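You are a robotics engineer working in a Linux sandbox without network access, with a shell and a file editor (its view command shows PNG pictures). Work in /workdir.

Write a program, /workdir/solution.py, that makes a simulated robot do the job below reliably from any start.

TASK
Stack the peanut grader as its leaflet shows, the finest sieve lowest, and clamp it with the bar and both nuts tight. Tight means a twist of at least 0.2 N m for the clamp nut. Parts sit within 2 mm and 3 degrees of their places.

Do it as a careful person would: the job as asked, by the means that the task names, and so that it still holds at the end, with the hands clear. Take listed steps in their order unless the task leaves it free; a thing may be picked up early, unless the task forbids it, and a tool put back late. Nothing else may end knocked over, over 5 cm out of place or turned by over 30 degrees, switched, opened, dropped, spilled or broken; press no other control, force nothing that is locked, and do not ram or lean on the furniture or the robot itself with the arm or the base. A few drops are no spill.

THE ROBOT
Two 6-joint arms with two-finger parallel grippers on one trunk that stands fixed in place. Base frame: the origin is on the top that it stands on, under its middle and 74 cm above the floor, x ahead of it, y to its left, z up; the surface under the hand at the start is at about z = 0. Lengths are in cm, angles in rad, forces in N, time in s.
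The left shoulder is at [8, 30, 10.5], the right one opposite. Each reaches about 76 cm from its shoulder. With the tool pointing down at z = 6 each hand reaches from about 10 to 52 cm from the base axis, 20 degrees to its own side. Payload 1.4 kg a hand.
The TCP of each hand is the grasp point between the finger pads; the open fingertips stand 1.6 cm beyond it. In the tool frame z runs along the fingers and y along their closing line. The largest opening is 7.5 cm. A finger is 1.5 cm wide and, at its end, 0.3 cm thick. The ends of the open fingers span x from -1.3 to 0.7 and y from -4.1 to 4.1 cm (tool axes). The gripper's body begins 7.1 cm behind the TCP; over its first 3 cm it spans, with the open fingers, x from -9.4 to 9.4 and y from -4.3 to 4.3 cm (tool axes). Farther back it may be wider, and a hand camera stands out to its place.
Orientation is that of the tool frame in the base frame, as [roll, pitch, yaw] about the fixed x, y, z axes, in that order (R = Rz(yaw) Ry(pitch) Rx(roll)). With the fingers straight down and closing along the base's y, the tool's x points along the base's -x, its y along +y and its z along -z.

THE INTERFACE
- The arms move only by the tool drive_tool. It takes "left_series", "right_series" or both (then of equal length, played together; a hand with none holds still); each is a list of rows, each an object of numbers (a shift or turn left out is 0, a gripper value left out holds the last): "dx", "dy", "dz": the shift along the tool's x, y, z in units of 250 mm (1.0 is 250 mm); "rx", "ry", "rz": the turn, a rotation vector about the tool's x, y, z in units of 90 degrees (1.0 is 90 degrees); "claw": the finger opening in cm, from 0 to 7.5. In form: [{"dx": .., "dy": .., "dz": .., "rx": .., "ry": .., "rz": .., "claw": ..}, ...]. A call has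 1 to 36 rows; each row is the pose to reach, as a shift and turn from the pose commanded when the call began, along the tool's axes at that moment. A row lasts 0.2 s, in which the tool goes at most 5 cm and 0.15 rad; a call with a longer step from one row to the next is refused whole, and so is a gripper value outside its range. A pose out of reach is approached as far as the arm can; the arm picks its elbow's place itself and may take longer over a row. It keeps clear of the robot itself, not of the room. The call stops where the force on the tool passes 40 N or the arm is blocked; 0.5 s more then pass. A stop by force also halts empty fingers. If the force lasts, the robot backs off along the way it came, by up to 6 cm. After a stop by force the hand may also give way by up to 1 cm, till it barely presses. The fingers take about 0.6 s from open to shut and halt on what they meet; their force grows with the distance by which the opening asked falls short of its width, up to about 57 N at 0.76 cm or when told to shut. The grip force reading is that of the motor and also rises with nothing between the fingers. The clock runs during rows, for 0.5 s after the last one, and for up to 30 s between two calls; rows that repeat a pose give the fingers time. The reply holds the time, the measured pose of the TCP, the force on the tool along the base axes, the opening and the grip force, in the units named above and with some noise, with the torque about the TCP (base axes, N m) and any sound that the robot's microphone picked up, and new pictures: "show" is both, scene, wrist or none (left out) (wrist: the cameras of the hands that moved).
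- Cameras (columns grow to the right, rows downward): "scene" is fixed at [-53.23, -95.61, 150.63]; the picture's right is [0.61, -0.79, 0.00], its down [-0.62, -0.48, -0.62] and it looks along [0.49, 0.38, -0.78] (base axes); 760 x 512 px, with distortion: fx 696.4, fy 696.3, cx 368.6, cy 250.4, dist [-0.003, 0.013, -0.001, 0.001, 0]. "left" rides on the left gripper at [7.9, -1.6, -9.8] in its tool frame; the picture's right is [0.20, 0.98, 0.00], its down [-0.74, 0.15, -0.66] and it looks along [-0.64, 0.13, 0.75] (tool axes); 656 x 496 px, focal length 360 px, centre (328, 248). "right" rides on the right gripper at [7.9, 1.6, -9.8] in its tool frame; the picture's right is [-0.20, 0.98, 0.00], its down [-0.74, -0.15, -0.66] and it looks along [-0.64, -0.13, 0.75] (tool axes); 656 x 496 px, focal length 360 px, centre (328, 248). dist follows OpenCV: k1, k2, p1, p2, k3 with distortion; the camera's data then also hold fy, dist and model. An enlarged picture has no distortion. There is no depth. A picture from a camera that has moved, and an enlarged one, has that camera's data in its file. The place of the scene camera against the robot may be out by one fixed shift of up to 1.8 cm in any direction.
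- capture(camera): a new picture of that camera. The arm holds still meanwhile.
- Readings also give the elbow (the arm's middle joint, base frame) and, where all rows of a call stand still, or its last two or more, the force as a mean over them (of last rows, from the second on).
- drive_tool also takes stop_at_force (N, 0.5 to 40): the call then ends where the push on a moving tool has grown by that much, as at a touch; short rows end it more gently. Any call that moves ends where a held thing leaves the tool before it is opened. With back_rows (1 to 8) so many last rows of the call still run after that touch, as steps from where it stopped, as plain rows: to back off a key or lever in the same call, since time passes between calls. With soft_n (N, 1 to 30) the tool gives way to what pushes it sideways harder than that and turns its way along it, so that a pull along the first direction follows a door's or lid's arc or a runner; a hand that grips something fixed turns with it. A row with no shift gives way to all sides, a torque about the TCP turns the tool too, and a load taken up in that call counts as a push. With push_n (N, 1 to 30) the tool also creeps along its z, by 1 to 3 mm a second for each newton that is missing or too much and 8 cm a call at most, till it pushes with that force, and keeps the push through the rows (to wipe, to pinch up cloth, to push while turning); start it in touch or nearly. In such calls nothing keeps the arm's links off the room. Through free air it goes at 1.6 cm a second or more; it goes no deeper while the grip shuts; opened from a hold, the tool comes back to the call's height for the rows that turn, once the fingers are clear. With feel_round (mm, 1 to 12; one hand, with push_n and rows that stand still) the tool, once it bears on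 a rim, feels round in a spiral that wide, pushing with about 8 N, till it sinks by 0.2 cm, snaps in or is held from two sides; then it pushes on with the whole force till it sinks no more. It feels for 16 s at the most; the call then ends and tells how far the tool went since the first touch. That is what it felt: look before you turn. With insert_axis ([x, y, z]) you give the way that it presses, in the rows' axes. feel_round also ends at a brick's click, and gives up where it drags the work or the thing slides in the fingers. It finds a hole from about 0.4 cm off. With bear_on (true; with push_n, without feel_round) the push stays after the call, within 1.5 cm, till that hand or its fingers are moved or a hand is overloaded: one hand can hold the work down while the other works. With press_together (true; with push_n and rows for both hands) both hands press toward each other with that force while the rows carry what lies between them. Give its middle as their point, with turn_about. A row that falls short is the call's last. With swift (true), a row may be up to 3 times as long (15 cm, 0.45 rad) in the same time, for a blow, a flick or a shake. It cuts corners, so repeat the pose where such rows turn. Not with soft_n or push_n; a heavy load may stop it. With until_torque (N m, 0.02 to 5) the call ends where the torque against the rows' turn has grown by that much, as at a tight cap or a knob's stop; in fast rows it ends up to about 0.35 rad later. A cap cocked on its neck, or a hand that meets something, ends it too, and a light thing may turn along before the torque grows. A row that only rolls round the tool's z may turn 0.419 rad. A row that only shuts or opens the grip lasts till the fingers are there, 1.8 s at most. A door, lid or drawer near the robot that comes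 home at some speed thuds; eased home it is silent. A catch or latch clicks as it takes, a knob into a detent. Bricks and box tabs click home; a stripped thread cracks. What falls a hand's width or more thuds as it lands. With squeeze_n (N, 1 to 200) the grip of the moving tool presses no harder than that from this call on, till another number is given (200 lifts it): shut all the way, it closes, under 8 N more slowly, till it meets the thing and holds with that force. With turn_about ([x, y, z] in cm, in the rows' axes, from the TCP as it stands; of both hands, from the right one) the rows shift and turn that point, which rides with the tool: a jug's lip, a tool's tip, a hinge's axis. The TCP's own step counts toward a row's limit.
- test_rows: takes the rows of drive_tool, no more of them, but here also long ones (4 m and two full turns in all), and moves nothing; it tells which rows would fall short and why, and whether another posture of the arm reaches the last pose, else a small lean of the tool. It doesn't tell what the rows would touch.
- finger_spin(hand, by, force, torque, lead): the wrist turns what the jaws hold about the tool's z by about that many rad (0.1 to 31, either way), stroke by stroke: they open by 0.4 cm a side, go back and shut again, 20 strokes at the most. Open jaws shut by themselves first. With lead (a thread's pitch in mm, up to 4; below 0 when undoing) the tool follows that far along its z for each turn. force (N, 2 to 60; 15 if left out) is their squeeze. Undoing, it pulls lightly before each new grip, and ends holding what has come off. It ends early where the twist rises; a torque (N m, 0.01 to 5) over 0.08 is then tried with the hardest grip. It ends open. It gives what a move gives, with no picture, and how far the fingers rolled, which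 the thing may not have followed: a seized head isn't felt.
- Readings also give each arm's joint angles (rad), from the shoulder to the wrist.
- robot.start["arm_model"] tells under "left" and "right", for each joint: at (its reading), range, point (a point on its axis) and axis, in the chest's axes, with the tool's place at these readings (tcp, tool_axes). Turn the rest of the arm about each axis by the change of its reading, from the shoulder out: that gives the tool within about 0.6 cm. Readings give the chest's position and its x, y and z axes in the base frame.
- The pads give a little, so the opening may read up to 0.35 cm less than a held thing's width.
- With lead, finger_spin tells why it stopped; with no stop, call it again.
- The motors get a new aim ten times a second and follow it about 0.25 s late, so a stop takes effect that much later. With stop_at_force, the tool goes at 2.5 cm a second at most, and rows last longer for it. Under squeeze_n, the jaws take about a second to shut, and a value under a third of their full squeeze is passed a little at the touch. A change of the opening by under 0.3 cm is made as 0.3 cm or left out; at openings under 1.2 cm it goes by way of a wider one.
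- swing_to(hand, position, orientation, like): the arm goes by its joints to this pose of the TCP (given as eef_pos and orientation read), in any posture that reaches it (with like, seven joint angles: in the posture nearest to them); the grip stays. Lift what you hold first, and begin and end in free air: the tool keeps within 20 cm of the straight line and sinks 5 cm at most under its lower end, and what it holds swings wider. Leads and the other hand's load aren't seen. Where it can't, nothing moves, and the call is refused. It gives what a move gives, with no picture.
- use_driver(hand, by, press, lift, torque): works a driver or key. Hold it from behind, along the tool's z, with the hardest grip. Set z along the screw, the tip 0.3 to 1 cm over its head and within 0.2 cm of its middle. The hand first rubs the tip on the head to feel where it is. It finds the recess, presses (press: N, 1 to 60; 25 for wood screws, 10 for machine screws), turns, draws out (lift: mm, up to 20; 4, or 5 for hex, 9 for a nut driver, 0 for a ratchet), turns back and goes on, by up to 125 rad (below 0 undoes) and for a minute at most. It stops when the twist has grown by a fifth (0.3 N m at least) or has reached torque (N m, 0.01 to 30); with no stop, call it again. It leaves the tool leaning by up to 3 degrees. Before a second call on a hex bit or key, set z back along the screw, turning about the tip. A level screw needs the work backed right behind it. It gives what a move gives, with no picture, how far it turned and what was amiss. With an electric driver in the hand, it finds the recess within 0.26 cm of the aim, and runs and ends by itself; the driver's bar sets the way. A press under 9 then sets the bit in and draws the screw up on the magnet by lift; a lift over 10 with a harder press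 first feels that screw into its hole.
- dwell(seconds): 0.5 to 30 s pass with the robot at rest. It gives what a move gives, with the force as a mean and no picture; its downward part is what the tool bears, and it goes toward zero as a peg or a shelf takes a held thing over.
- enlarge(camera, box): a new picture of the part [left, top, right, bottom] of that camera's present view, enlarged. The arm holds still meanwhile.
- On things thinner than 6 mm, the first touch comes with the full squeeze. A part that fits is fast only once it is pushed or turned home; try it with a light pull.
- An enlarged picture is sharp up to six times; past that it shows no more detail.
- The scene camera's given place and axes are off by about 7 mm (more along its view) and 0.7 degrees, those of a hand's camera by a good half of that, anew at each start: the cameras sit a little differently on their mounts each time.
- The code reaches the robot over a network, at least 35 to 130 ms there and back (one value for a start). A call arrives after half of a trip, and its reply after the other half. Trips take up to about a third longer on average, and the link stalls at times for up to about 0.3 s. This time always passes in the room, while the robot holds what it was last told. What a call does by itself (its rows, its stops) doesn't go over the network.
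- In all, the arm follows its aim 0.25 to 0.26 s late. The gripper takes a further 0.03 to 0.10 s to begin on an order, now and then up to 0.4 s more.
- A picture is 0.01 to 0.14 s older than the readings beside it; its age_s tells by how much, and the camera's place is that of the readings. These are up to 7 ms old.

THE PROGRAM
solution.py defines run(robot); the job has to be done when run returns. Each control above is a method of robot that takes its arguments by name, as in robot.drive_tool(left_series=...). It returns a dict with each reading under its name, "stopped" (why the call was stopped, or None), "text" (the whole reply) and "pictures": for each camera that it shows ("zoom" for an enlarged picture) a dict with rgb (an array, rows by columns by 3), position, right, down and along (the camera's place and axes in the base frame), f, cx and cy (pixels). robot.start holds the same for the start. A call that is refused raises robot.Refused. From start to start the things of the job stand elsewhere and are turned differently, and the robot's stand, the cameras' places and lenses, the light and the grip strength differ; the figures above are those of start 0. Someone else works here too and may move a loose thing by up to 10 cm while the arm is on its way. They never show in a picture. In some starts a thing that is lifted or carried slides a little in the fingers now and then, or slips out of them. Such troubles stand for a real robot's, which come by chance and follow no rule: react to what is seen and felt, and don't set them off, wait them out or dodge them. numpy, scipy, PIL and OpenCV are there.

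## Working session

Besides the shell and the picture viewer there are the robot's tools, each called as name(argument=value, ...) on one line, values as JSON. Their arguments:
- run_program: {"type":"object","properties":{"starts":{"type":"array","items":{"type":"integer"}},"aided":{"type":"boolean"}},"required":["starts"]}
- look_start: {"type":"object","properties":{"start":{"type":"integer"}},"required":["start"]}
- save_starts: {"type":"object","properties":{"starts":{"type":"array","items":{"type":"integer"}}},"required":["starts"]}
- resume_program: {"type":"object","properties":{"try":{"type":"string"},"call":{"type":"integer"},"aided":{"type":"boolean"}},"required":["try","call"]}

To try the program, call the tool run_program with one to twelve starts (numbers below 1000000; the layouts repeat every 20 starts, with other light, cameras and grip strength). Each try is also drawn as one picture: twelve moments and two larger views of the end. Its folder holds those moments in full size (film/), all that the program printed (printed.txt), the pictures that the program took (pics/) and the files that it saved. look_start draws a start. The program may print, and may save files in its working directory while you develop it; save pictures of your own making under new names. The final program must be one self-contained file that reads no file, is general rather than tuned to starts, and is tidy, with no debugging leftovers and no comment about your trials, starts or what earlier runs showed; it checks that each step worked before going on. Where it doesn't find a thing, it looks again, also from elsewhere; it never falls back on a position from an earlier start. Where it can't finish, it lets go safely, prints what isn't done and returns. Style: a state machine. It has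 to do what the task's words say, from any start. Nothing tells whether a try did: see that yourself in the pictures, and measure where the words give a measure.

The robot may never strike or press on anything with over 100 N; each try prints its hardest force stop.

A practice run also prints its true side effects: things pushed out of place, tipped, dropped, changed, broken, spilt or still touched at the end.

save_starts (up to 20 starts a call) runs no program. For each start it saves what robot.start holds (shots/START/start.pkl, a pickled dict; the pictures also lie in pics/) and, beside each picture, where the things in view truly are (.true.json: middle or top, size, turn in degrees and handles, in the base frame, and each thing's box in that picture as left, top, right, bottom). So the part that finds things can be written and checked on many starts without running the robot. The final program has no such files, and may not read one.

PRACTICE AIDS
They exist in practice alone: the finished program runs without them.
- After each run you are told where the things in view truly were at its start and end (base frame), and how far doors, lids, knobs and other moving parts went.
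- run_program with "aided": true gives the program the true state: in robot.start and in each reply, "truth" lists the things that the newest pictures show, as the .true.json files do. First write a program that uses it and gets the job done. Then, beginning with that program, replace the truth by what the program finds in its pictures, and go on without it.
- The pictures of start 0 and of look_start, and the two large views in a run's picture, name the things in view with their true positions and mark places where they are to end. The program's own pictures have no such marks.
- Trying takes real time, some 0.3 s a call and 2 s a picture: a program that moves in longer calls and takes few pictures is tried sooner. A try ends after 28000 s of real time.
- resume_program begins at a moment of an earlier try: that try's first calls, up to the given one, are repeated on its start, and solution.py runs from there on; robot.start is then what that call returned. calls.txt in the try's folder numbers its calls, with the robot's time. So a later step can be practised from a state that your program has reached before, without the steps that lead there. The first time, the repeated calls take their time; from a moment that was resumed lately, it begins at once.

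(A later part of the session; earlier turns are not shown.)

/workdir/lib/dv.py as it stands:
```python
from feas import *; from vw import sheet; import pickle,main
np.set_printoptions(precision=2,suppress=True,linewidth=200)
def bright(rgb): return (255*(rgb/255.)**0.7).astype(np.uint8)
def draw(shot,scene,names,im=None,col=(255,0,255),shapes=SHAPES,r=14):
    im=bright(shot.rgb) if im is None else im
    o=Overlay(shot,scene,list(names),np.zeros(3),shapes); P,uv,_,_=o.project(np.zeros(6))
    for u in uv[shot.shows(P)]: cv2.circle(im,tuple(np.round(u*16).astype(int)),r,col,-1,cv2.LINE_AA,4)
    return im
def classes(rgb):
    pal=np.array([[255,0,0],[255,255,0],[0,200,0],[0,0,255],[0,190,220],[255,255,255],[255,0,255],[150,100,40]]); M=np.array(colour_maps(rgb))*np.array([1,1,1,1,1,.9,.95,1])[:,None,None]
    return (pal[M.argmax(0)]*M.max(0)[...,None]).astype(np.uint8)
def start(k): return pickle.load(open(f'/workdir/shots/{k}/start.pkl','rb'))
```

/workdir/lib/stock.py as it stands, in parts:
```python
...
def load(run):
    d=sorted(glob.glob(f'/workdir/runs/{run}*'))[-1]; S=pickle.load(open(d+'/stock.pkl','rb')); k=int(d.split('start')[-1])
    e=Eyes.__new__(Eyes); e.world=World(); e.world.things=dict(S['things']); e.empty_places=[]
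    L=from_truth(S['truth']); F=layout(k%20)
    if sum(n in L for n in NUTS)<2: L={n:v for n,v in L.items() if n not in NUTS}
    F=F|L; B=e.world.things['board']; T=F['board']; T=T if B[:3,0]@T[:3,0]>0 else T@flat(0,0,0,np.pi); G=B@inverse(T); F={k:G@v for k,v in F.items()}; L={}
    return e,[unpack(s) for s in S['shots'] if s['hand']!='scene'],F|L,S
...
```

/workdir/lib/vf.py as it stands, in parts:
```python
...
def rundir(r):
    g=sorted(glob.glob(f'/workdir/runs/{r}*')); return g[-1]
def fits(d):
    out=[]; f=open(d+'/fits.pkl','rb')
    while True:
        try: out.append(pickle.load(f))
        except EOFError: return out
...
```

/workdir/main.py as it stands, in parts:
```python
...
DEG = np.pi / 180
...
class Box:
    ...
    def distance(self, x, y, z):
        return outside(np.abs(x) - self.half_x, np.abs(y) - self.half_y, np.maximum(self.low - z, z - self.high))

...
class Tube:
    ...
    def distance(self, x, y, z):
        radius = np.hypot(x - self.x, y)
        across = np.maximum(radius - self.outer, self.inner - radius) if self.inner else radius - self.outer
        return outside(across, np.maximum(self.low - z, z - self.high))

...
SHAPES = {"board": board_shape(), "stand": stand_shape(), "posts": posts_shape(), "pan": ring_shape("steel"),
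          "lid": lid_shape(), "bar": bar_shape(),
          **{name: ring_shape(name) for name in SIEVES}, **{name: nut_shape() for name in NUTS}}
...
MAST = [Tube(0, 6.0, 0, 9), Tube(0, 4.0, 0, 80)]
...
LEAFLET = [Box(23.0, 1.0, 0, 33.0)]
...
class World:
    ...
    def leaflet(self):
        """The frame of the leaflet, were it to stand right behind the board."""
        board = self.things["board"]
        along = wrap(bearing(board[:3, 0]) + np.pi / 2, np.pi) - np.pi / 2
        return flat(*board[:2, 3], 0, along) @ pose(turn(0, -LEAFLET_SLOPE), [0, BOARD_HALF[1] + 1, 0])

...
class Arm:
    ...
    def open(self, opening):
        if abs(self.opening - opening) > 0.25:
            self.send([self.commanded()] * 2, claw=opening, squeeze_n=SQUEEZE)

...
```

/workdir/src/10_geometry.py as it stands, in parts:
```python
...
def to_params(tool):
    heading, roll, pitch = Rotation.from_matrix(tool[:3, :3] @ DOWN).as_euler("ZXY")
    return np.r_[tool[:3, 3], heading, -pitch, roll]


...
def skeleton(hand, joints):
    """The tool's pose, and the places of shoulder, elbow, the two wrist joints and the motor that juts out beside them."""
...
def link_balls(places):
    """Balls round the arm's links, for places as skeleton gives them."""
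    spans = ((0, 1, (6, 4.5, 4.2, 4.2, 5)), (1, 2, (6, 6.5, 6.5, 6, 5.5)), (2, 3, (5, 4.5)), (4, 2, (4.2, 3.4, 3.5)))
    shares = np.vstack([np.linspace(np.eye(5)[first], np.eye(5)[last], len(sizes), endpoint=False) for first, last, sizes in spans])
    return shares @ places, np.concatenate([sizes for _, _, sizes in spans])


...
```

```bash
cd /workdir; cat lib/vf.py; for r in 033_start5 033_start0 033_start7; do echo == $r; grep -n -E "^(carry|align|thread|grasp) bar|bar ev" runs/$r/log.txt | head -24 | cut -c1-150; done
```

```text
"""usage: vf.py RUN [-c] fit ids | sID ...   (-c: crop round the fit)"""
import sys,glob; sys.path.insert(0,'/workdir/lib')
from dv import *
def rundir(r):
    g=sorted(glob.glob(f'/workdir/runs/{r}*')); return g[-1]
def fits(d):
    out=[]; f=open(d+'/fits.pkl','rb')
    while True:
        try: out.append(pickle.load(f))
        except EOFError: return out
def load_shot(d,sid,cam):
    s=pickle.load(open(f'{d}/s{sid}.pkl','rb')); rgb=cv2.imdecode(s['jpg'],1)
    sh=Shot(dict(rgb=rgb,f=s['f'],cx=s['c'][0],cy=s['c'][1]),cam,s['gains']); sh.free=np.unpackbits(s['free'])[:rgb.shape[0]*rgb.shape[1]].reshape(rgb.shape[:2]); sh.meta=s; return sh
def picture(d,F,i,crop=False,raw=False):
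    sid,cam,scene,names,cov,frame,shapes,fit=F[i]; shapes=shapes or SHAPES; sh=load_shot(d,sid,cam)
    fr=scene[names[0]] if frame is None else frame; mv=nudged(fr,fit.step)@inverse(fr)
    after=scene|{n:mv@scene[n] for n in names}
    im=bright(sh.rgb); im=(im*(0.75+0.25*sh.free[...,None])).astype(np.uint8)
    if not raw:
        im=draw(sh,scene,names,im,(0,255,255),shapes,8); im=draw(sh,after,names,im,(255,0,255),shapes,12)
    if crop:
        uv=Overlay(sh,{n:after[n] for n in names},names,np.zeros(3),shapes).project(np.zeros(6))[1]
        uv=np.clip(uv,0,im.shape[1::-1]); c=(uv.min(0)+uv.max(0))/2; h=max(np.ptp(uv,axis=0).max()*0.7,40)
        k=250/h; im=cv2.warpAffine(im,np.array([[k,0,250-k*c[0]],[0,k,250-k*c[1]]]),(500,500),flags=cv2.INTER_CUBIC)
    return im,f'{i} s{sid} {names[0]} ev{fit.evidence:.2f} m{fit.matched:.2f} s{fit.seen:.2f}'
if __name__=='__main__':
    d=rundir(sys.argv[1]); F=fits(d); a=[x for x in sys.argv[2:] if not x.startswith('-')]; ims=[]; L=[]
    for x in a:
        if x[0]=='s': im,l=bright(load_shot(d,int(x[1:]),np.eye(4)).rgb),x
        else: im,l=picture(d,F,int(x),'-c' in sys.argv,'-r' in sys.argv)
        ims.append(im); L.append(l)
    cols=min(len(ims),3 if '-c' in sys.argv or len(ims)>4 else 2); w=max(i.shape[1] for i in ims)*cols
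    sheet(ims,'/workdir/view/a.png',cols,min(1,1600/w),L)
== 033_start5
256:        fit 250 s9 bar ev 1.42 cl 1.56 m 0.68 seen 0.59 step [0.09 0.38 0.04] [-0.4   0.24 -2.76]
257:        fit 251 s9 bar ev 1.43 cl 1.60 m 0.70 seen 0.60 step [0.03 0.03 0.02] [-0.42  0.31 -0.14]
258:        fit 252 s23 bar ev 1.68 cl 2.36 m 0.80 seen 0.88 step [-0.37 -0.09 -0.13] [0.07 0.2  0.78]
259:        fit 253 s13 bar ev 1.87 cl 2.80 m 0.93 seen 1.00 step [ 0.26 -0.1  -0.08] [ 0.69 -0.69 -1.06]
260:        fit 254 s9 bar ev 1.43 cl 1.61 m 0.70 seen 0.60 step [-1.85 -1.58 -0.02] [ -0.55   0.33 -10.28]
261:        fit 255 s9 bar ev 1.44 cl 1.63 m 0.72 seen 0.60 step [0.02 0.02 0.03] [-0.44  0.29 -0.14]
262:        fit 256 s23 bar ev 1.68 cl 2.35 m 0.79 seen 0.88 step [-0.42 -0.11 -0.08] [0.07 0.19 0.74]
263:        fit 257 s11 bar ev 1.29 cl 1.76 m 0.98 seen 0.60 step [ 0.29 -0.24  0.16] [ 0.06 -0.31 -2.02]
264:        fit 258 s4 bar ev 0.74 cl 0.93 m 0.25 seen 1.00 step [ 2.83 -0.13  0.19] [ 0.44 -1.29 -6.83]
265:        fit 259 s4 bar ev 0.79 cl 0.98 m 0.31 seen 1.00 step [-0.19 -0.35 -0.01] [  0.1   -0.29 -15.3 ]
266:        fit 260 s10 bar ev 0.78 cl 1.01 m 0.28 seen 1.00 step [-0.84 -0.32 -0.14] [ 0.42 -0.71  6.34]
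267:        fit 261 s7 bar ev 0.72 cl 0.93 m 0.28 seen 0.98 step [-0.95 -0.1  -0.19] [ 0.35 -0.53  7.13]
268:        fit 262 s14 bar ev 0.71 cl 0.75 m 0.20 seen 1.00 step [2.07 1.99 0.07] [-0.    0.1   0.36]
269:        fit 263 s14 bar ev 0.69 cl 0.74 m 0.20 seen 1.00 step [0.05 0.01 0.01] [-0.04  0.02  0.18]
270:        fit 264 s5 bar ev 0.64 cl 0.66 m 0.19 seen 1.00 step [-1.94 -1.73  0.11] [ 0.14  0.09 -7.78]
271:        fit 265 s10 bar ev 1.01 cl 1.26 m 0.38 seen 1.00 step [-0.42 -0.17 -0.06] [ 0.02 -0.14  3.51]
272:        fit 266 s14 bar ev 0.81 cl 0.91 m 0.22 seen 1.00 step [1.6  1.95 0.09] [ -6.49 -10.88  -1.21]
273:        fit 267 s14 bar ev 0.83 cl 0.94 m 0.25 seen 1.00 step [-0.08  0.05 -0.02] [-1.8  -0.24 -0.05]
274:        fit 268 s5 bar ev 0.72 cl 0.73 m 0.24 seen 1.00 step [-1.3  -1.28  0.1 ] [1.26 1.74 1.36]
275:        fit 269 s10 bar ev 0.90 cl 1.23 m 0.42 seen 1.00 step [ 0.09  0.03 -0.01] [-3.44 -0.04  5.17]
276:        fit 270 s22 bar ev 0.47 cl 0.37 m 0.24 seen 0.67 step [ 0.17 -0.37  0.01] [0.15 0.2  5.22]
277:        fit 271 s22 bar ev 0.46 cl 0.31 m 0.19 seen 0.65 step [0.   0.02 0.  ] [0.1  0.05 0.34]
278:        fit 272 s8 bar ev 0.55 cl 0.35 m 0.11 seen 0.87 step [ 0.07  0.61 -0.04] [0.05 0.24 7.17]
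279:        fit 273 s24 bar ev 0.20 cl 0.20 m 0.43 seen 0.17 step [-1.79 -0.41 -0.21] [-0.03 -0.66  3.93]
== 033_start0
271:        fit 265 s15 bar ev 1.68 cl 2.24 m 0.99 seen 0.73 step [-0.19 -0.6  -0.18] [ 0.64  0.61 -0.46]
272:        fit 266 s15 bar ev 1.67 cl 2.23 m 0.99 seen 0.73 step [ 0.05  0.06 -0.09] [0.3  0.19 0.21]
273:        fit 267 s17 bar ev 1.57 cl 2.07 m 1.00 seen 0.64 step [-0.11 -0.33 -0.05] [ 0.19  0.13 -0.21]
274:        fit 268 s25 bar ev 1.04 cl 1.48 m 0.92 seen 0.52 step [-0.08 -0.   -0.16] [-0.17  0.06 -0.01]
275:        fit 269 s17 bar ev 1.60 cl 2.10 m 1.00 seen 0.64 step [-0.3  -0.79 -0.16] [0.46 0.37 6.82]
276:        fit 270 s17 bar ev 1.57 cl 2.07 m 1.00 seen 0.64 step [-0.   -0.14 -0.08] [0.32 0.24 0.01]
277:        fit 271 s15 bar ev 1.68 cl 2.24 m 0.99 seen 0.73 step [ 0.14  0.23 -0.09] [0.41 0.34 0.36]
278:        fit 272 s25 bar ev 1.04 cl 1.48 m 0.92 seen 0.52 step [-0.1  -0.01 -0.14] [-0.22 -0.03 -0.09]
279:        fit 273 s20 bar ev 0.60 cl 0.49 m 0.20 seen 0.86 step [-1.28 -0.15 -0.03] [0.22 0.47 8.79]
280:        fit 274 s20 bar ev 0.58 cl 0.49 m 0.20 seen 0.86 step [-0.03 -0.03 -0.02] [ 0.04 -0.13  0.31]
281:        fit 275 s25 bar ev 0.33 cl 0.15 m 0.10 seen 0.95 step [ 0.08  0.28 -0.02] [ 0.13  0.43 10.16]
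282:        fit 276 s22 bar ev 0.28 cl 0.14 m 0.14 seen 0.86 step [ 0.15 -0.09  0.03] [0.11 0.4  6.34]
283:        fit 277 s20 bar ev 0.53 cl 0.33 m 0.17 seen 0.79 step [-0.75  0.39 -0.1 ] [ 3.06  9.12 -6.42]
284:        fit 278 s20 bar ev 0.54 cl 0.35 m 0.18 seen 0.77 step [ 0.01 -0.02 -0.02] [ 0.31  0.9  -1.39]
285:        fit 279 s25 bar ev 0.28 cl 0.28 m 0.16 seen 1.00 step [0.93 1.12 0.03] [5.63 2.05 8.26]
286:        fit 280 s22 bar ev 0.51 cl 0.38 m 0.15 seen 1.00 step [ 0.61  0.67 -0.02] [-0.27 -0.32 -0.47]
287:        fit 281 s25 bar ev 0.35 cl 0.24 m 0.08 seen 0.72 step [ 0.12 -0.26  0.01] [-0.09 -0.07 -7.84]
288:        fit 282 s25 bar ev 0.43 cl 0.28 m 0.10 seen 0.80 step [ 0.25 -0.02  0.  ] [ 0.07  0.02 -0.6 ]
289:        fit 283 s22 bar ev 0.48 cl 0.29 m 0.08 seen 0.75 step [-0.09 -0.01 -0.01] [ 0.08 -0.08 -0.04]
290:        fit 284 s20 bar ev 0.63 cl 0.56 m 0.21 seen 0.83 step [-0.04  0.26 -0.03] [ 0.12  0.62 11.83]
291:        fit 285 s25 bar ev 0.35 cl 0.30 m 0.16 seen 0.87 step [-0.09 -0.23  0.01] [-1.68 -0.69 -6.09]
292:        fit 286 s25 bar ev 0.46 cl 0.32 m 0.12 seen 0.91 step [ 0.1  -0.53  0.05] [-0.45  1.17 -2.03]
293:        fit 287 s22 bar ev 0.54 cl 0.43 m 0.16 seen 0.89 step [ 0.18 -0.34  0.04] [-0.13  0.63 -1.01]
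294:        fit 288 s20 bar ev 0.54 cl 0.52 m 0.21 seen 0.81 step [-0.02  0.03 -0.01] [1.7  2.31 2.14]
== 033_start7
285:        fit 279 s23 bar ev 2.22 cl 2.77 m 0.74 seen 1.00 step [-0.34  0.05 -0.06] [-0.25 -0.4  -1.05]
286:        fit 280 s23 bar ev 2.22 cl 2.78 m 0.75 seen 1.00 step [ 0.02  0.   -0.05] [-0.24 -0.45  0.02]
287:        fit 281 s13 bar ev 2.03 cl 2.53 m 0.69 seen 0.98 step [ 0.   -0.39  0.09] [-0.58  0.39 -0.31]
288:        fit 282 s8 bar ev 2.08 cl 2.70 m 0.78 seen 1.00 step [ 0.08 -0.07 -0.03] [0.75 0.15 0.07]
289:        fit 283 s23 bar ev 2.22 cl 2.78 m 0.75 seen 1.00 step [ 2.65  3.04 -0.03] [-0.35 -0.3   6.4 ]
290:        fit 284 s23 bar ev 2.22 cl 2.77 m 0.74 seen 1.00 step [ 0.02  0.01 -0.05] [-0.24 -0.44  0.05]
291:        fit 285 s8 bar ev 2.07 cl 2.71 m 0.79 seen 1.00 step [ 0.09 -0.1  -0.06] [0.77 0.04 0.16]
292:        fit 286 s24 bar ev 1.42 cl 1.74 m 0.78 seen 0.59 step [-0.15  0.03 -0.09] [-0.23 -0.52  0.29]
293:        fit 287 s7 bar ev 0.75 cl 0.64 m 0.27 seen 0.68 step [ 0.51  0.62 -0.  ] [-0.18 -0.03 10.88]
294:        fit 288 s7 bar ev 0.75 cl 0.64 m 0.26 seen 0.68 step [ 0.    0.01 -0.  ] [-0.   -0.1   0.06]
295:        fit 289 s25 bar ev 0.53 cl 0.40 m 0.15 seen 1.00 step [-0.71 -0.79 -0.06] [ 0.81 -0.26 -5.9 ]
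296:        fit 290 s5 bar ev 0.78 cl 0.47 m 0.12 seen 1.00 step [-0.23  0.78 -0.17] [ 0.79 -0.24 -6.53]
297:        fit 291 s7 bar ev 0.80 cl 0.87 m 0.44 seen 0.68 step [ 0.8   0.54 -0.  ] [ -4.13 -13.46  10.14]
298:        fit 292 s7 bar ev 0.80 cl 0.87 m 0.44 seen 0.67 step [0.01 0.02 0.  ] [-0.44 -2.8   0.44]
299:        fit 293 s25 bar ev 0.53 cl 0.41 m 0.15 seen 1.00 step [-0.73 -0.74 -0.08] [ 7.44 -2.42 -2.8 ]
300:        fit 294 s5 bar ev 0.59 cl 0.41 m 0.12 seen 1.00 step [ 0.01 -0.   -0.  ] [ 4.3  -2.51 -4.  ]
301:        fit 295 s21 bar ev 0.43 cl 0.46 m 0.19 seen 0.91 step [-0.49  0.9  -0.  ] [-0.04 -0.07  2.31]
302:        fit 296 s21 bar ev 0.45 cl 0.50 m 0.20 seen 0.89 step [0.22 0.13 0.04] [-0.03 -0.13  1.77]
303:        fit 297 s22 bar ev 0.63 cl 0.53 m 0.28 seen 0.57 step [ 0.37 -0.53 -0.02] [ 0.03 -0.52  4.75]
304:        fit 298 s9 bar ev 0.31 cl 0.48 m 0.22 seen 0.81 step [ 0.45 -0.02  0.06] [ 0.07 -0.13 -0.04]
305:        fit 299 s21 bar ev 0.50 cl 0.55 m 0.20 seen 0.93 step [-0.64  1.48 -0.02] [-0.29  0.98  1.61]
306:        fit 300 s21 bar ev 0.49 cl 0.43 m 0.17 seen 0.89 step [-0.24  0.08 -0.04] [-0.32  1.66  0.85]
307:        fit 301 s22 bar ev 0.61 cl 0.45 m 0.24 seen 0.58 step [ 0.07 -0.5  -0.09] [1.75 2.21 1.29]
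308:        fit 302 s9 bar ev 0.51 cl 0.77 m 0.35 seen 0.84 step [ 0.61 -0.19 -0.01] [-5.06 -4.64  2.25]
```

```bash
cd /workdir; cat > lib/barlog.sh <<'E'
#!/bin/bash
# the bar part of a log, with the last fit of each sight
awk '/^reach bar/{f=1} /^reach first/{f=0} f' /workdir/runs/$1*/log.txt | grep -v settle | cut -c1-${W:-150}
E
chmod +x lib/barlog.sh; lib/barlog.sh 033_start5 | awk '/^carry/{c++} c>=2' | head -40
```

```text
carry bar [313] t=593 cpu=56 real=615
        fit 575 s116 bar ev 0.53 cl 1.13 m 0.98 seen 0.45 step [ 0.01 -0.02  0.14] [-1.56 -0.07 -0.15]
        fit 576 s116 posts+ ev 0.68 cl 1.15 m 0.69 seen 0.57 step [-0.07  0.08 -0.24] [ 0.33  0.53 -0.25]
        fit 577 s116 posts+ ev 0.68 cl 1.15 m 0.70 seen 0.57 step [-0.08  0.07 -0.25] [ 0.36  0.58 -0.23]
    sight [315] [-2.15 -0.78 -4.03] [ 0.96 -0.66 -0.48] load [-1.17 -0.01  4.01] F [-8.6, 0.2, -8.6] TRUE [-0.45  2.3  21.85] tilt 0
align bar [315] t=599 cpu=56 real=621
        fit 578 s117 bar ev 0.56 cl 1.13 m 0.98 seen 0.45 step [-0.   -0.01  0.  ] [-0.11  0.26 -0.26]
        fit 579 s117 posts+ ev 0.68 cl 1.16 m 0.69 seen 0.57 step [-0.09  0.08 -0.23] [ 0.34  0.45 -0.07]
        fit 580 s117 posts+ ev 0.68 cl 1.13 m 0.66 seen 0.56 step [-0.12  0.18 -0.2 ] [ 0.38  0.5  -0.15]
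    sight [316] [-2.15 -0.78 -4.05] [ 1.08 -0.78 -0.42] load [-1.19 -0.02  4.03] F [-7.7, 0.3, -7.2] TRUE [-0.45  2.3  21.85] tilt 0
        fit 581 s118 bar ev 0.55 cl 1.14 m 1.00 seen 0.45 step [-0.   -0.01 -0.  ] [-0.03  0.29 -0.22]
        fit 582 s118 posts+ ev 0.78 cl 1.22 m 0.68 seen 0.60 step [-0.2  -0.13 -0.14] [ 0.13  0.37 -0.19]
        fit 583 s118 posts+ ev 0.81 cl 1.22 m 0.67 seen 0.60 step [-0.24 -0.14 -0.13] [ 0.03  0.5  -0.17]
    sight [323] [-2.64 -0.6  -2.55] [-0.45 -0.26 -0.28] load [-1.19 -0.02  4.03] F [2.7, 0.1, 0.8] TRUE [-0.17  2.76 20.45] tilt 0
        fit 584 s119 bar ev 0.58 cl 1.16 m 1.00 seen 0.45 step [-0.   -0.01 -0.  ] [-0.04  0.28 -0.22]
        fit 585 s119 posts+ ev 0.74 cl 1.18 m 0.67 seen 0.60 step [-0.23 -0.15 -0.11] [ 0.22  0.34 -0.21]
        fit 586 s119 posts+ ev 0.75 cl 1.20 m 0.67 seen 0.60 step [-0.27 -0.15 -0.1 ] [ 0.15  0.47 -0.2 ]
    sight [329] [-2.44 -0.54 -2.67] [ 0.04 -0.59  0.03] load [-1.2  -0.02  4.04] F [-4.0, 0.8, -6.7] TRUE [-0.1   2.55 20.45] tilt 0
        fit 587 s120 bar ev 0.54 cl 1.13 m 0.98 seen 0.46 step [-0.   -0.01 -0.  ] [-0.02  0.26 -0.21]
        fit 588 s120 posts+ ev 0.78 cl 1.21 m 0.70 seen 0.59 step [-0.23 -0.09 -0.12] [ 0.19  0.35 -0.13]
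    sight [335] [-2.64 -0.32 -2.58] [-0.16  0.13  0.13] load [-1.2  -0.02  4.04] F [-0.7, 0.7, -2.6] TRUE [ 0.13  2.71 20.45] tilt 0
thread bar [335] t=623 cpu=58 real=644
        fit 589 s121 bar ev 0.59 cl 1.10 m 0.98 seen 0.45 step [-0.   -0.01 -0.01] [ 0.03  0.26 -0.32]
        fit 590 s121 posts+ ev 0.98 cl 1.10 m 0.74 seen 0.46 step [ 0.22  0.3  -0.18] [ 0.35  0.05 -0.23]
    sight [343] [ 1.48  0.33 -2.38] [-0.03 -2.72  0.84] load [-1.2  -0.02  4.06] F [-0.7, 0.1, 2.4] TRUE [ 0.05 -1.43 20.25] tilt 3
        fit 591 s122 bar ev 0.62 cl 1.13 m 1.00 seen 0.45 step [ 0.01  0.   -0.01] [ 0.41  0.34 -0.65]
        fit 592 s122 posts+ ev 0.92 cl 0.91 m 0.56 seen 0.46 step [0.96 0.35 0.12] [-0.18  0.24  0.63]
        fit 593 s122 posts+ ev 1.04 cl 1.07 m 0.67 seen 0.46 step [0.65 0.45 0.09] [ 0.16  1.4  -0.38]
    sight [351] [ 1.21  0.34 -2.4 ] [-0.44  0.74  0.7 ] load [-1.16 -0.04  4.09] F [-6.3, 0.7, -1.5] TRUE [ 0.06 -0.92 20.35] tilt 0
        fit 594 s123 bar ev 0.61 cl 1.19 m 0.99 seen 0.45 step [ 0.01 -0.01  0.01] [ 0.02  0.17 -0.64]
        fit 595 s123 posts+ ev 0.73 cl 1.07 m 0.68 seen 0.54 step [-0.28  0.03 -0.1 ] [ 0.22  0.25 -1.12]
        fit 596 s123 posts+ ev 0.73 cl 1.09 m 0.68 seen 0.54 step [-0.28  0.08 -0.1 ] [ 0.34  0.22 -1.2 ]
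    sight [354] [-1.15 -0.42 -2.89] [-0.38 -1.17 -0.88] load [-1.17 -0.03  4.09] F [4.1, -1.4, 3.3] TRUE [-0.14  1.03 20.75] tilt 0
        fit 597 s124 bar ev 0.56 cl 1.07 m 0.90 seen 0.44 step [ 0.   -0.01 -0.  ] [-0.22  0.2  -0.64]
        fit 598 s124 posts+ ev 0.85 cl 1.01 m 0.67 seen 0.48 step [-0.43 -0.23 -0.1 ] [ 0.13  0.19 -1.36]
        fit 599 s124 posts+ ev 0.87 cl 1.04 m 0.68 seen 0.48 step [-0.43 -0.18 -0.1 ] [ 0.21  0.14 -1.51]
    sight [356] [-0.8  -0.08 -2.49] [ 0.6   1.48 -0.61] load [-1.19 -0.04  4.09] F [7.1, 0.3, 5.8] TRUE [ 0.11  0.69 20.35] tilt 0
align bar [357] t=652 cpu=59 real=711
        fit 600 s125 bar ev 0.51 cl 1.08 m 0.96 seen 0.44 step [ 0.01 -0.01  0.  ] [-0.01  0.22 -0.65]
        fit 601 s125 posts+ ev 0.91 cl 1.03 m 0.66 seen 0.50 step [-0.39 -0.05 -0.14] [ 0.3   0.3  -0.84]
```

```bash
cd /workdir; python lib/vf.py 033_start5 s120 587 s121 589
```

```text
(no output)
```

View /workdir/view/a.png

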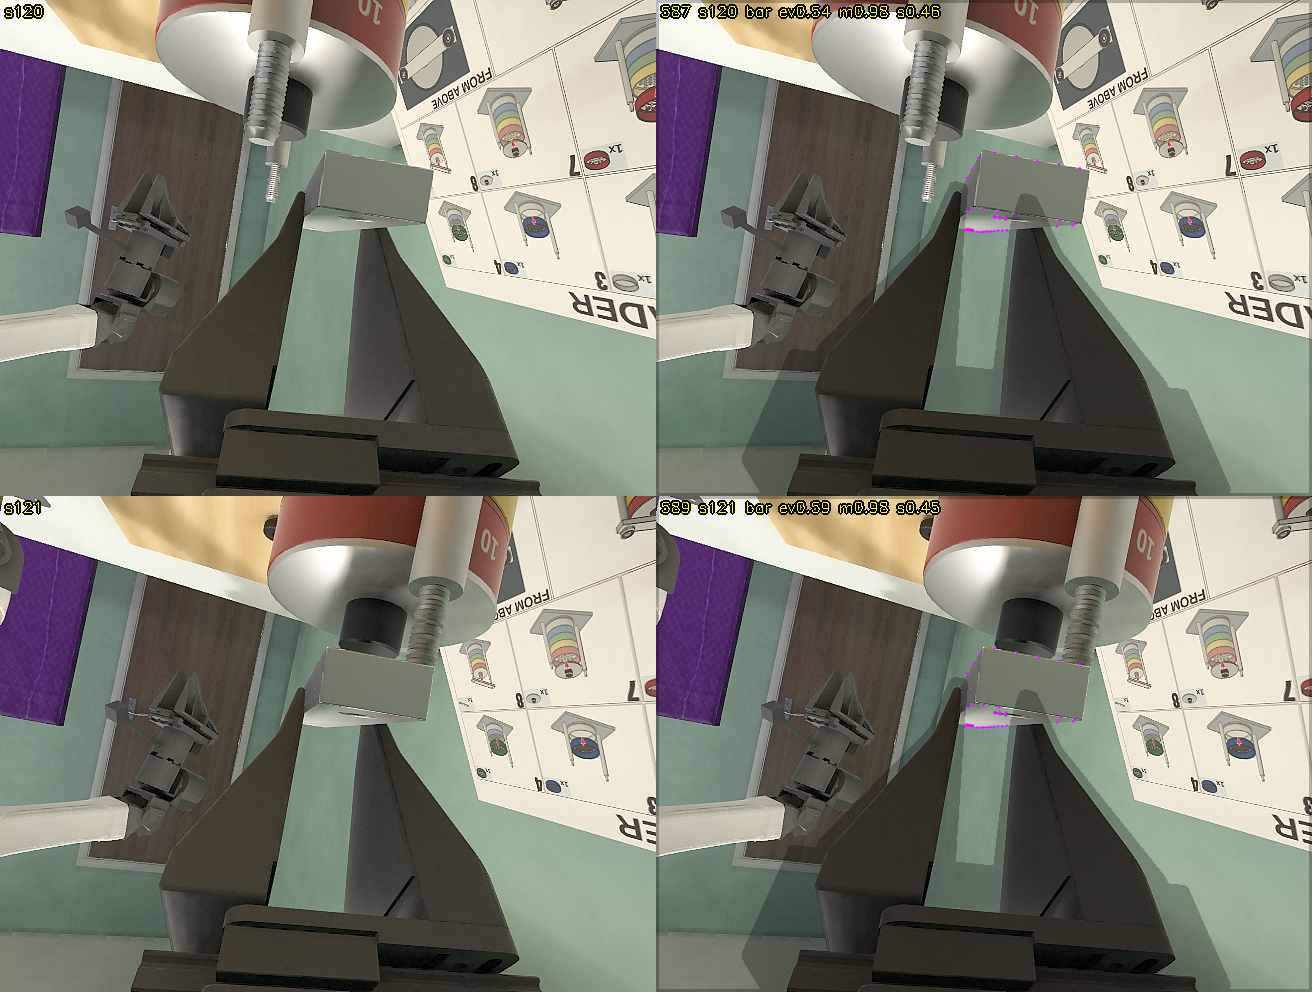

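```bash
cd /workdir; for r in 033_start2 033_start3; do echo == $r; lib/barlog.sh $r | grep -v "^        fit" | grep -E "^(reach|find|recover|put|carry|release)|TROUBLE|plan|drive_tool|shut" | head -48| cut -c1-190; done
```

```text
== 033_start2
reach bar [261] t=518 cpu=55 real=529
    plan bar right lean 40 side 0.0 pick 115 place [-17.59  40.  ] final False goal [ 37.89 -13.54  19.15] slant 0
      [269 drive_tool] None the right forearm leant on something, up to 15 N
      [270 drive_tool] None the right forearm leant on something, up to 11 N
    shut [270] 2.27
      [271 drive_tool] None the right forearm leant on something, up to 9 N
carry bar [272] t=537 cpu=56 real=553
release bar [285] t=559 cpu=58 real=582
reach bar [288] t=563 cpu=58 real=586
    plan bar left lean 60 side -1.0 pick -18 place [-87.82  60.  ] final True goal [ 37.98 -13.48  19.2 ] slant 0
    shut [298] 2.34
carry bar [300] t=587 cpu=59 real=602
  TROUBLE the bar is not in the hand
recover bar [339] t=639 cpu=62 real=657
find bar [346] t=653 cpu=63 real=671
reach bar [353] t=671 cpu=65 real=682
    plan bar right lean 40 side -1.0 pick 13 place [ 2.52 40.  ] final False goal [28.41  6.38  1.2 ] slant 0
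    shut [362] 2.34
carry bar [364] t=696 cpu=66 real=701
      [365 drive_tool] stopped in row 5 (right hand): the held thing left the tool; the commanded pose is now the measured one stopped in row 5 (right
  TROUBLE the right hand was stopped (stopped in row 5 (right hand): the held thing left the tool; the commanded pose is now the measured one)
recover bar [365] t=698 cpu=66 real=703
find bar [370] t=708 cpu=67 real=709
reach bar [377] t=732 cpu=69 real=725
    plan bar right lean 45 side 1.0 pick 7 place [-27.25  45.  ] final False goal [ 37.85 -13.39  19.15] slant 0
    shut [384] 2.34
carry bar [386] t=757 cpu=70 real=745
release bar [415] t=796 cpu=73 real=790
reach bar [418] t=800 cpu=73 real=794
    plan bar left lean 60 side -1.0 pick -29 place [-88.34  60.  ] final True goal [ 38.01 -13.27  19.2 ] slant 0
    shut [426] 2.31
carry bar [428] t=822 cpu=74 real=811
  TROUBLE the left hand is held back
recover bar [796] t=1292 cpu=97 real=1707
carry bar [798] t=1294 cpu=98 real=1709
  TROUBLE the left hand is held back
recover bar [833] t=1340 cpu=101 real=1821
carry bar [835] t=1342 cpu=101 real=1825
      [964 drive_tool] stopped in row 3 (left hand): the arm was blocked; the commanded pose is now the measured one stopped in row 3 (left hand): the
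  TROUBLE the left hand was stopped (stopped in row 3 (left hand): the arm was blocked; the commanded pose is now the measured one)
recover bar [964] t=1505 cpu=108 real=2109
find bar [971] t=1519 cpu=108 real=2137
reach bar [978] t=1539 cpu=110 real=2150
    plan bar right lean 40 side -1.0 pick 18 place [-9.14 40.  ] final False goal [ 37.27 -13.59  19.15] slant 0
    shut [986] 2.31
carry bar [988] t=1564 cpu=111 real=2169
release bar [1001] t=1584 cpu=112 real=2200
reach bar [1004] t=1588 cpu=113 real=2204
== 033_start3
reach bar [598] t=954 cpu=91 real=1308
    plan bar right lean 30 side 1.0 pick -103 place [13.91 30.  ] final False goal [ 41.16 -15.18  19.15] slant 0
    shut [606] 2.33
carry bar [608] t=969 cpu=92 real=1319
release bar [636] t=1007 cpu=95 real=1369
reach bar [639] t=1010 cpu=95 real=1373
    plan bar right lean 40 side 0.0 pick 14 place [-6.11 40.  ] final False goal [ 41.17 -15.21  19.15] slant 0
    shut [647] 2.33
carry bar [649] t=1031 cpu=96 real=1390
release bar [662] t=1047 cpu=97 real=1418
reach bar [665] t=1050 cpu=98 real=1422
    plan bar right lean 50 side 1.0 pick -6 place [83.72 50.  ] final False goal [ 41.24 -15.22  19.15] slant 0
    shut [674] 2.31
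carry bar [676] t=1072 cpu=99 real=1439
release bar [692] t=1095 cpu=100 real=1471
reach bar [695] t=1098 cpu=101 real=1476
    plan bar right lean 50 side 1.0 pick 84 place [-5.44 50.  ] final False goal [ 41.26 -15.27  19.15] slant 0
    shut [702] 2.33
carry bar [704] t=1120 cpu=102 real=1493
release bar [720] t=1143 cpu=104 real=1525
reach bar [723] t=1147 cpu=104 real=1529
    plan bar right lean 40 side 0.0 pick -6 place [24.14 40.  ] final False goal [ 41.19 -15.25  19.15] slant 0
    shut [732] 2.31
carry bar [734] t=1168 cpu=105 real=1545
release bar [747] t=1184 cpu=107 real=1566
reach bar [750] t=1188 cpu=107 real=1570
    plan bar right lean 40 side 0.0 pick 23 place [-6.19 40.  ] final False goal [ 41.23 -15.27  19.15] slant 0
    shut [758] 2.31
carry bar [760] t=1208 cpu=108 real=1586
release bar [773] t=1225 cpu=109 real=1612
reach bar [776] t=1228 cpu=109 real=1615
    plan bar right lean 40 side -1.0 pick -6 place [23.71 40.  ] final False goal [ 41.26 -15.27  19.15] slant 0
    shut [783] 2.31
carry bar [785] t=1248 cpu=110 real=1631
release bar [818] t=1287 cpu=113 real=1684
reach bar [821] t=1290 cpu=113 real=1687
    plan bar right lean 40 side 0.0 pick 24 place [-6.21 40.  ] final False goal [ 41.25 -15.29  19.15] slant 0
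    shut [829] 2.31
carry bar [831] t=1311 cpu=114 real=1704
release bar [847] t=1330 cpu=116 real=1734
reach bar [850] t=1334 cpu=116 real=1737
    plan bar left lean 70 side -1.0 pick -6 place [-46.49  70.  ] final True goal [ 41.37 -15.41  19.2 ] slant 0
    shut [860] 2.31
  TROUBLE the bar is not in the hand
recover bar [862] t=1357 cpu=117 real=1755
find bar [869] t=1371 cpu=118 real=1768
reach bar [876] t=1393 cpu=119 real=1782
    plan bar right lean 40 side 0.0 pick 15 place [-6.49 40.  ] final False goal [ 41.3  -15.29  19.15] slant 0
```

```bash
cd /workdir; grep -h -c "leant on" runs/03[23]*/log.txt | tr '\n' ' '; echo; grep "leant on" runs/03[0-5]*/log.txt | sed 's/runs.//; s/.log.txt: *//' | awk '{k=$1; sub(/\[.*/,"",k); if(c[k]++<5) print}' | cut -c1-140; cat lib/feas.py | head -40
```

```text
0 0 0 8 0 0 0 0 0 3 67 12 0 
032_start18[114 drive_tool] None the right forearm leant on something, up to 12 N
032_start18[115 drive_tool] None the right forearm leant on something, up to 11 N
032_start18[116 drive_tool] None the right forearm leant on something, up to 12 N
032_start18[117 drive_tool] None the right forearm leant on something, up to 10 N
032_start18[118 drive_tool] None the right forearm leant on something, up to 12 N
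033_start2[269 drive_tool] None the right forearm leant on something, up to 15 N
033_start2[270 drive_tool] None the right forearm leant on something, up to 11 N
033_start2[271 drive_tool] None the right forearm leant on something, up to 9 N
033_start3[73 drive_tool] None the right forearm leant on something, up to 7 N
033_start3[74 drive_tool] None the right forearm leant on something, up to 11 N
033_start3[75 drive_tool] None the right forearm leant on something, up to 9 N
033_start3[76 drive_tool] None the right forearm leant on something, up to 10 N
033_start3[77 drive_tool] None the right forearm leant on something, up to 13 N
033_start5[1001 drive_tool] None the left forearm leant on something, up to 24 N
033_start5[1002 drive_tool] None the left forearm leant on something, up to 23 N
033_start5[1003 drive_tool] None the left forearm leant on something, up to 16 N
033_start5[1004 drive_tool] None the left forearm leant on something, up to 10 N
033_start5[1005 drive_tool] None the left forearm leant on something, up to 10 N
import sys,json,time; sys.path.insert(0,'/workdir')
from main import *
class A:
    def __init__(s,h): s.hand=h; s.offsets=np.zeros(6); s.tool=from_params(np.array([29,30*SIDE[h],20,0,.3,0]))
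NAMES={'grader stand':'stand','catch pan':'pan','blue sieve':'blue','green sieve':'green','yellow sieve':'yellow','red sieve':'red','grader lid':'lid','clamp bar':'bar','peanut grader board':'board'}
def from_truth(TT):
    out={}; nuts=list(NUTS)
    for t in TT:
        n=NAMES.get(t['name']) or (nuts.pop(0) if t['name']=='clamp nut' else None)
        if n: out[n]=flat(*t['centre'][:2],t['centre'][2]-SHAPES[n].height/2,t['yaw']*DEG); out[n+'_tilt']=t['tilt']
    b=out.get('board')
    for n in [k for k in out if k.endswith('_tilt')]:
        t=out.pop(n)*DEG; n=n[:-5]
        if t>2*DEG and b is not None:
            p=apply(inverse(b),out[n][:3,3]); d=b[:3,0]*np.sign(p[0]) if abs(p[0])-38>abs(p[1])-17 else b[:3,1]*np.sign(p[1])
            if n=='bar': d=out[n][:3,0]*np.sign(d@out[n][:3,0])
            R=upright(UP*np.cos(t)+d*np.sin(t)); c=out[n][:3,3]+UP*SHAPES[n].height/2
            out[n]=pose(R@out[n][:3,:3],c-R[:,2]*SHAPES[n].height/2)
    return out
def layout(k): return from_truth(json.load(open(f'/workdir/shots/{k}/pics/000_scene.true.json'))['things'])
if __name__=='__main__':
  for k in range(20):
    w=World(); w.things=layout(k); w.arms={h:A(h) for h in SIDE}; S=w.things['stand']; out=[]; t0=time.time()
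    for i,n in enumerate(STACK+('bar',)+NUTS):
        if n not in w.things: continue
        z=1.4+2.8*i if n in STACK else 18 if n=='bar' else 19.2; best=[]
        for px in ((7,-7) if n in NUTS else (0,)):
          seat=S@flat(px,0,z); b=(-999,)
          for h,a in w.arms.items():
            o=w.arms['left' if h=='right' else 'right']; o.tool=from_params(np.array([22,47*SIDE[o.hand],20,0,.3,0]))
            leans=np.arange(10,46,5)*DEG; sides=[1,-1] if n in STACK[:-1] else [0]
            H=headings_for(n,w.things[n]); L,Sd,HH=np.meshgrid(leans,sides,H,indexing='ij')
            T=grip_pose(n,w.things[n],HH,L,Sd); c=np.minimum(w.clearance(a,T,grip_opening(n),touch=[n]),w.clearance(a,shifted(T,5*UP),grip_opening(n),touch=[n])); cp=c.max(-1)
            H2=headings_for(n,seat); L,Sd,HH=np.meshgrid(leans,sides,H2,indexing='ij'); keep=w.things.pop(n)
            T=grip_pose(n,seat,HH,L,Sd); c2=np.max([w.clearance(a,shifted(T[...,None,:,:],entry_shifts(n,T,Sd,S,way+0*Sd)),release_opening(n),touch=list(STACK)+['bar']*(n in NUTS)).min(-1) for way in ((1,-1) if n=='lid' else (1,))],0); cq=c2.max(-1); w.things[n]=keep
            m=np.minimum(cp,cq); j=np.unravel_index(m.argmax(),m.shape)
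            b=max(b,(m[j],h[0],int(round(leans[j[0]]/DEG)),cp[j],cq[j]))
          best.append(b)
        w.things[n]=seat; b=max(best)
        out.append(f"{n[:3]} {b[1]}{b[2]} {b[3]:.1f}/{b[4]:.1f}"+('!!' if b[0]<0.8 else ''))
```

```bash
cd /workdir; cat > lib/lean.py <<'E'
"""lean.py RUN CALL : which of the arm's balls are nearest to which things after that call"""
import sys,glob,pickle; sys.path.insert(0,'/workdir/lib')
from feas import *
from vf import rundir,fits
np.set_printoptions(precision=1,suppress=True,linewidth=200)
d=rundir(sys.argv[1]); M=pickle.load(open(d+'/moves.pkl','rb')); F=fits(d)
metas={}
for f in F:
    if f[0] not in metas: metas[f[0]]=(pickle.load(open(f'{d}/s{f[0]}.pkl','rb')),f[2])
for call in map(int,sys.argv[2:]):
    n,hand,q0,cmd,q,aim=[x for x in M if x[0]==call][0]
    sid=min((s for s in metas if metas[s][0]['hand']==hand and 'board' in metas[s][1]),key=lambda s:abs(metas[s][0]['call']-call)); meta,scene=metas[sid]
    off=meta['extra']['offsets']; tool,places=skeleton(hand,q+off); L,R=link_balls(places)
    w=World(); w.things={k:v for k,v in scene.items() if k!='posts'}
    print('call',call,hand,'shot',sid,'tool',to_params(tool)[:3],to_params(tool)[3:]/DEG,'q',np.round(q,2).tolist()); print(' places',places.tolist() and np.round(places,1).tolist())
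    out=[]
    for name,frame,solids in [(k,v,SHAPES[k].solids) for k,v in scene.items()]+[('leaflet',w.leaflet(),LEAFLET),('mast',np.eye(4),MAST)]:
        g=distance(solids,frame,L)-R; out.append((g.min(),name,g.argmin()))
    print(' ',[(round(g,1),n,int(i)) for g,n,i in sorted(out)[:4]])
E
python lib/lean.py 033_start2 269 270; python lib/lean.py 033_start5 1001 1002 1004;  python lib/lean.py 033_start3 73 75; python lib/lean.py 032_start18 114; grep -n "leant" runs/033_start5/log.txt | cut -c1-100
```

```text
call 269 right shot 104 tool [ 25.8 -16.3   3.8] [115.1  39.9  -0.7] q [0.28, -0.01, 2.25, 1.08, 0.95, -1.74]
 places [[7.9, -29.4, 10.5], [7.4, -29.6, 36.9], [29.5, -22.8, 26.7], [28.8, -23.0, 19.3], [35.7, -20.9, 18.6]]
  [(np.float64(-2.3), 'stand', 12), (np.float64(-1.3), 'lid', 12), (np.float64(-1.0), 'red', 12), (np.float64(0.9), 'yellow', 12)]
call 270 right shot 104 tool [ 25.9 -16.3   3.7] [115.   40.   -0.8] q [0.28, -0.01, 2.25, 1.07, 0.94, -1.74]
 places [[7.9, -29.4, 10.5], [7.4, -29.6, 36.9], [29.5, -22.8, 26.7], [28.8, -23.0, 19.3], [35.7, -20.9, 18.6]]
  [(np.float64(-2.3), 'stand', 12), (np.float64(-1.3), 'lid', 12), (np.float64(-1.0), 'red', 12), (np.float64(0.9), 'yellow', 12)]
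call 1001 left shot 253 tool [27.7  6.3  8. ] [-130.7   49.7    1.8] q [0.5, 0.27, 1.8, 1.23, 0.69, -1.85]
 places [[7.7, 29.0, 10.5], [13.9, 25.5, 35.9], [35.0, 13.3, 29.4], [33.8, 14.0, 22.1], [40.0, 10.5, 20.7]]
  [(np.float64(-3.5), 'stand', 12), (np.float64(-3.4), 'bar', 12), (np.float64(0.5), 'lid', 12), (np.float64(0.7), 'red', 12)]
call 1002 left shot 253 tool [28.3  6.   4.4] [-130.8   48.7    4.5] q [0.5, 0.3, 1.9, 1.05, 0.69, -1.84]
 places [[7.7, 29.0, 10.5], [14.5, 25.1, 35.7], [34.6, 13.5, 26.0], [33.7, 14.0, 18.7], [40.0, 10.4, 17.6]]
  [(np.float64(-3.8), 'stand', 12), (np.float64(-1.8), 'bar', 13), (np.float64(-1.0), 'red', 12), (np.float64(-1.0), 'lid', 12)]
call 1004 left shot 256 tool [28.1  6.3  4.7] [-130.9   48.7    3.7] q [0.5, 0.29, 1.9, 1.07, 0.7, -1.85]
 places [[7.7, 29.0, 10.5], [14.3, 25.2, 35.8], [34.6, 13.6, 26.2], [33.6, 14.2, 18.9], [39.9, 10.6, 17.8]]
  [(np.float64(-3.6), 'stand', 12), (np.float64(-0.8), 'red', 12), (np.float64(-0.8), 'lid', 12), (np.float64(0.6), 'yellow', 12)]
call 73 right shot 34 tool [ 35.8 -16.8   6.6] [99.5 43.8 -0.3] q [0.19, 0.2, 1.9, 1.02, 0.8, -1.53]
 places [[8.0, -29.7, 10.5], [13.3, -28.8, 36.4], [37.1, -25.0, 29.1], [37.1, -25.0, 21.7], [44.3, -23.9, 21.6]]
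  [(np.float64(-1.5), 'stand', 12), (np.float64(6.1), 'bar', 0), (np.float64(7.5), 'board', 0), (np.float64(10.5), 'pan', 12)]
call 75 right shot 34 tool [ 35.8 -16.7   6.5] [99.4 43.9 -0.5] q [0.19, 0.2, 1.91, 1.01, 0.8, -1.53]
 places [[8.0, -29.7, 10.5], [13.2, -28.8, 36.4], [37.0, -25.0, 28.9], [37.1, -25.0, 21.5], [44.3, -23.8, 21.6]]
  [(np.float64(-1.6), 'stand', 12), (np.float64(6.1), 'bar', 0), (np.float64(7.5), 'board', 0), (np.float64(10.4), 'pan', 12)]
call 114 right shot 47 tool [ 32.5 -23.1   6.8] [-49.3  45.    0.5] q [0.57, -0.09, 2.21, 0.86, 2.32, 1.34]
 places [[7.7, -28.9, 10.5], [5.7, -30.2, 36.8], [25.9, -17.3, 29.0], [26.8, -16.7, 21.6], [32.9, -12.8, 22.7]]
  [(np.float64(-1.1), 'stand', 12), (np.float64(8.8), 'board', 0), (np.float64(11.3), 'pan', 12), (np.float64(11.9), 'bar', 0)]
1405:      [1001 drive_tool] None the left forearm leant on something, up to 24 N
1406:      [1002 drive_tool] None the left forearm leant on something, up to 23 N
1408:      [1003 drive_tool] None the left forearm leant on something, up to 16 N
1409:      [1004 drive_tool] None the left forearm leant on something, up to 10 N
1410:      [1005 drive_tool] None the left forearm leant on something, up to 10 N
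1438:      [1015 drive_tool] None the left forearm leant on something, up to 4 N
1444:      [1017 drive_tool] None the left forearm leant on something, up to 11 N
1445:      [1018 drive_tool] None the left forearm leant on something, up to 16 N
1446:      [1019 drive_tool] None the left forearm leant on something, up to 20 N
1448:      [1020 drive_tool] None the left forearm leant on something, up to 19 N
1450:      [1021 drive_tool] None the left forearm leant on something, up to 21 N
1453:      [1022 drive_tool] None the left forearm leant on something, up to 20 N
```

```bash
cd /workdir; cat lib/bench.py; cat lib/bench5.py | head -40; cat lib/dv.py | head -40
```

```text
"""cases: shots with a stand fit and a fit of a part near the stand; error of the part's place in the stand's axes"""
import sys; sys.path.insert(0,'/workdir/lib')
from vf import *
import main as m, collections
def moved(F):
    sid,cam,scene,names,cov,frame,shapes,fit=F; fr=scene[names[0]] if frame is None else frame
    return nudged(fr,fit.step)@inverse(fr)
def cases(run):
    d=rundir(run); F=fits(d); by=collections.defaultdict(list); out=[]; stand=None
    for i,f in enumerate(F): by[f[0]].append(i)
    for sid,ids in by.items():
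        st=[i for i in ids if F[i][3][0] in('stand','posts')]
        if not st: continue
        meta=pickle.load(open(f'{d}/s{sid}.pkl','rb'))
        if meta['hand']=='scene' or not meta['truth']: continue
        L=from_truth(meta['truth']); stand=L.get('stand',stand)
        load=meta['extra']['load']; pt=[i for i in ids if F[i][3][0] in PARTS]
        if not pt or stand is None: continue
        name=F[pt[0]][3][0]; held=load is not None and pt[0]<st[0]
        if not held and (pt[0]<st[0] or len(pt)>2): continue
        c=[L[k] for k in (NUTS if name in NUTS else [name]) if k in L]
        if not c: continue
        T=max(c,key=lambda T:T[2,3])
        out.append(dict(d=d,run=run,sid=sid,name=name,held=held,st=F[st[0]],sti=st[0],pt=[F[i] for i in pt if F[i][3][0]==name],true=T,stand=stand,L=L))
    return out
def part_pose(c):
    f=max(c['pt'],key=lambda f:f[7].merit); T=moved(f)@f[2][c['name']]
    return c['st'][1]@inverse(f[1])@T
def rel_error(c,S,T=None):
    """S: fitted stand frame"""
    T=part_pose(c) if T is None else T; TS=c['stand']
    if TS[:3,0]@S[:3,0]<0: TS=TS@flat(0,0,0,np.pi)
    return apply(inverse(S),T[:3,3])-apply(inverse(TS),c['true'][:3,3])-[0,0,.05]
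if __name__=='__main__':
    C=[]
    for r in sys.argv[1:]: C+=cases(r)
    pickle.dump(C,open('/workdir/lib/cases.pkl','wb')); print(len(C))
    G=collections.defaultdict(list)
    for c in C:
        f=c['st']; S=moved(f)@f[2][f[3][0]]; G[c['run'][4:],c['name'],c['held']].append(np.r_[rel_error(c,S),f[7].matched,f[7].seen])
    for k,v in G.items():
        v=np.array(v)
        if k[2]: print(k,len(v),'mean',v[:,:3].mean(0),'sd',v[:,:3].std(0),'m',v[:,3].mean().round(2),'seen',v[:,4].mean().round(2))
import sys; sys.path.insert(0,'/workdir/lib')
from bench3 import *
def at(fit,p):
    r=p-fit.frame[:3,3]; J=np.hstack([np.eye(3),-np.cross(np.eye(3),r).T*1]); 
    J=np.hstack([np.eye(3),np.array([np.cross(e,r) for e in np.eye(3)]).T]); return J@fit.covariance@J.T
def one(c):
    sid,cam,scene,names,cov,frame,shapes,fit=c['st']; sh=load_shot(c['d'],sid,cam); sc=true_scene(c); row={}
    cam2,s2,n2,cov2,fr=hand_case(c); sh.camera=cam2; g=m.locate(sh,s2,n2,cov2,fr); fr=s2[n2[0]] if fr is None else fr
    T=cam@inverse(cam2)@g.frame@inverse(fr)@s2[n2[0]]; sh.camera=cam
    noisy={k:(shifted(v,np.r_[RANDOM.normal(size=2)*.04,0]) if k in STACK else v) for k,v in sc.items()}
    f=m.locate(sh,noisy,names,cov); R=f.frame[:3,:3]; e=rel_error(c,f.frame,T)
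    ray=T[:3,3]-cam[:3,3]
    return dict(id=f"{c['run'][9:]}:{c['sti']}",name=c['name'],e=e,S=R.T@at(f,T[:3,3])@R,H=R.T@at(g,T[:3,3])@R,ray=R.T@ray/norm(ray),m=f.matched,g=g.matched,z=apply(inverse(c['stand']),c['true'][:3,3])[2])
if __name__=='__main__':
    import multiprocessing as mp
    C=[c for c in subset(8) if c['held'] and c['name'] in STACK]; C=[c for c in C if norm(apply(inverse(c['stand']),c['true'][:3,3])[:2])<1]
    with mp.Pool(2) as p: out=p.map(one,C,4)
    pickle.dump(out,open('/tmp/b5.pkl','wb'))
from feas import *; from vw import sheet; import pickle,main
np.set_printoptions(precision=2,suppress=True,linewidth=200)
def bright(rgb): return (255*(rgb/255.)**0.7).astype(np.uint8)
def draw(shot,scene,names,im=None,col=(255,0,255),shapes=SHAPES,r=14):
    im=bright(shot.rgb) if im is None else im
    o=Overlay(shot,scene,list(names),np.zeros(3),shapes); P,uv,_,_=o.project(np.zeros(6))
    for u in uv[shot.shows(P)]: cv2.circle(im,tuple(np.round(u*16).astype(int)),r,col,-1,cv2.LINE_AA,4)
    return im
def classes(rgb):
    pal=np.array([[255,0,0],[255,255,0],[0,200,0],[0,0,255],[0,190,220],[255,255,255],[255,0,255],[150,100,40]]); M=np.array(colour_maps(rgb))*np.array([1,1,1,1,1,.9,.95,1])[:,None,None]
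    return (pal[M.argmax(0)]*M.max(0)[...,None]).astype(np.uint8)
def start(k): return pickle.load(open(f'/workdir/shots/{k}/start.pkl','rb'))
```

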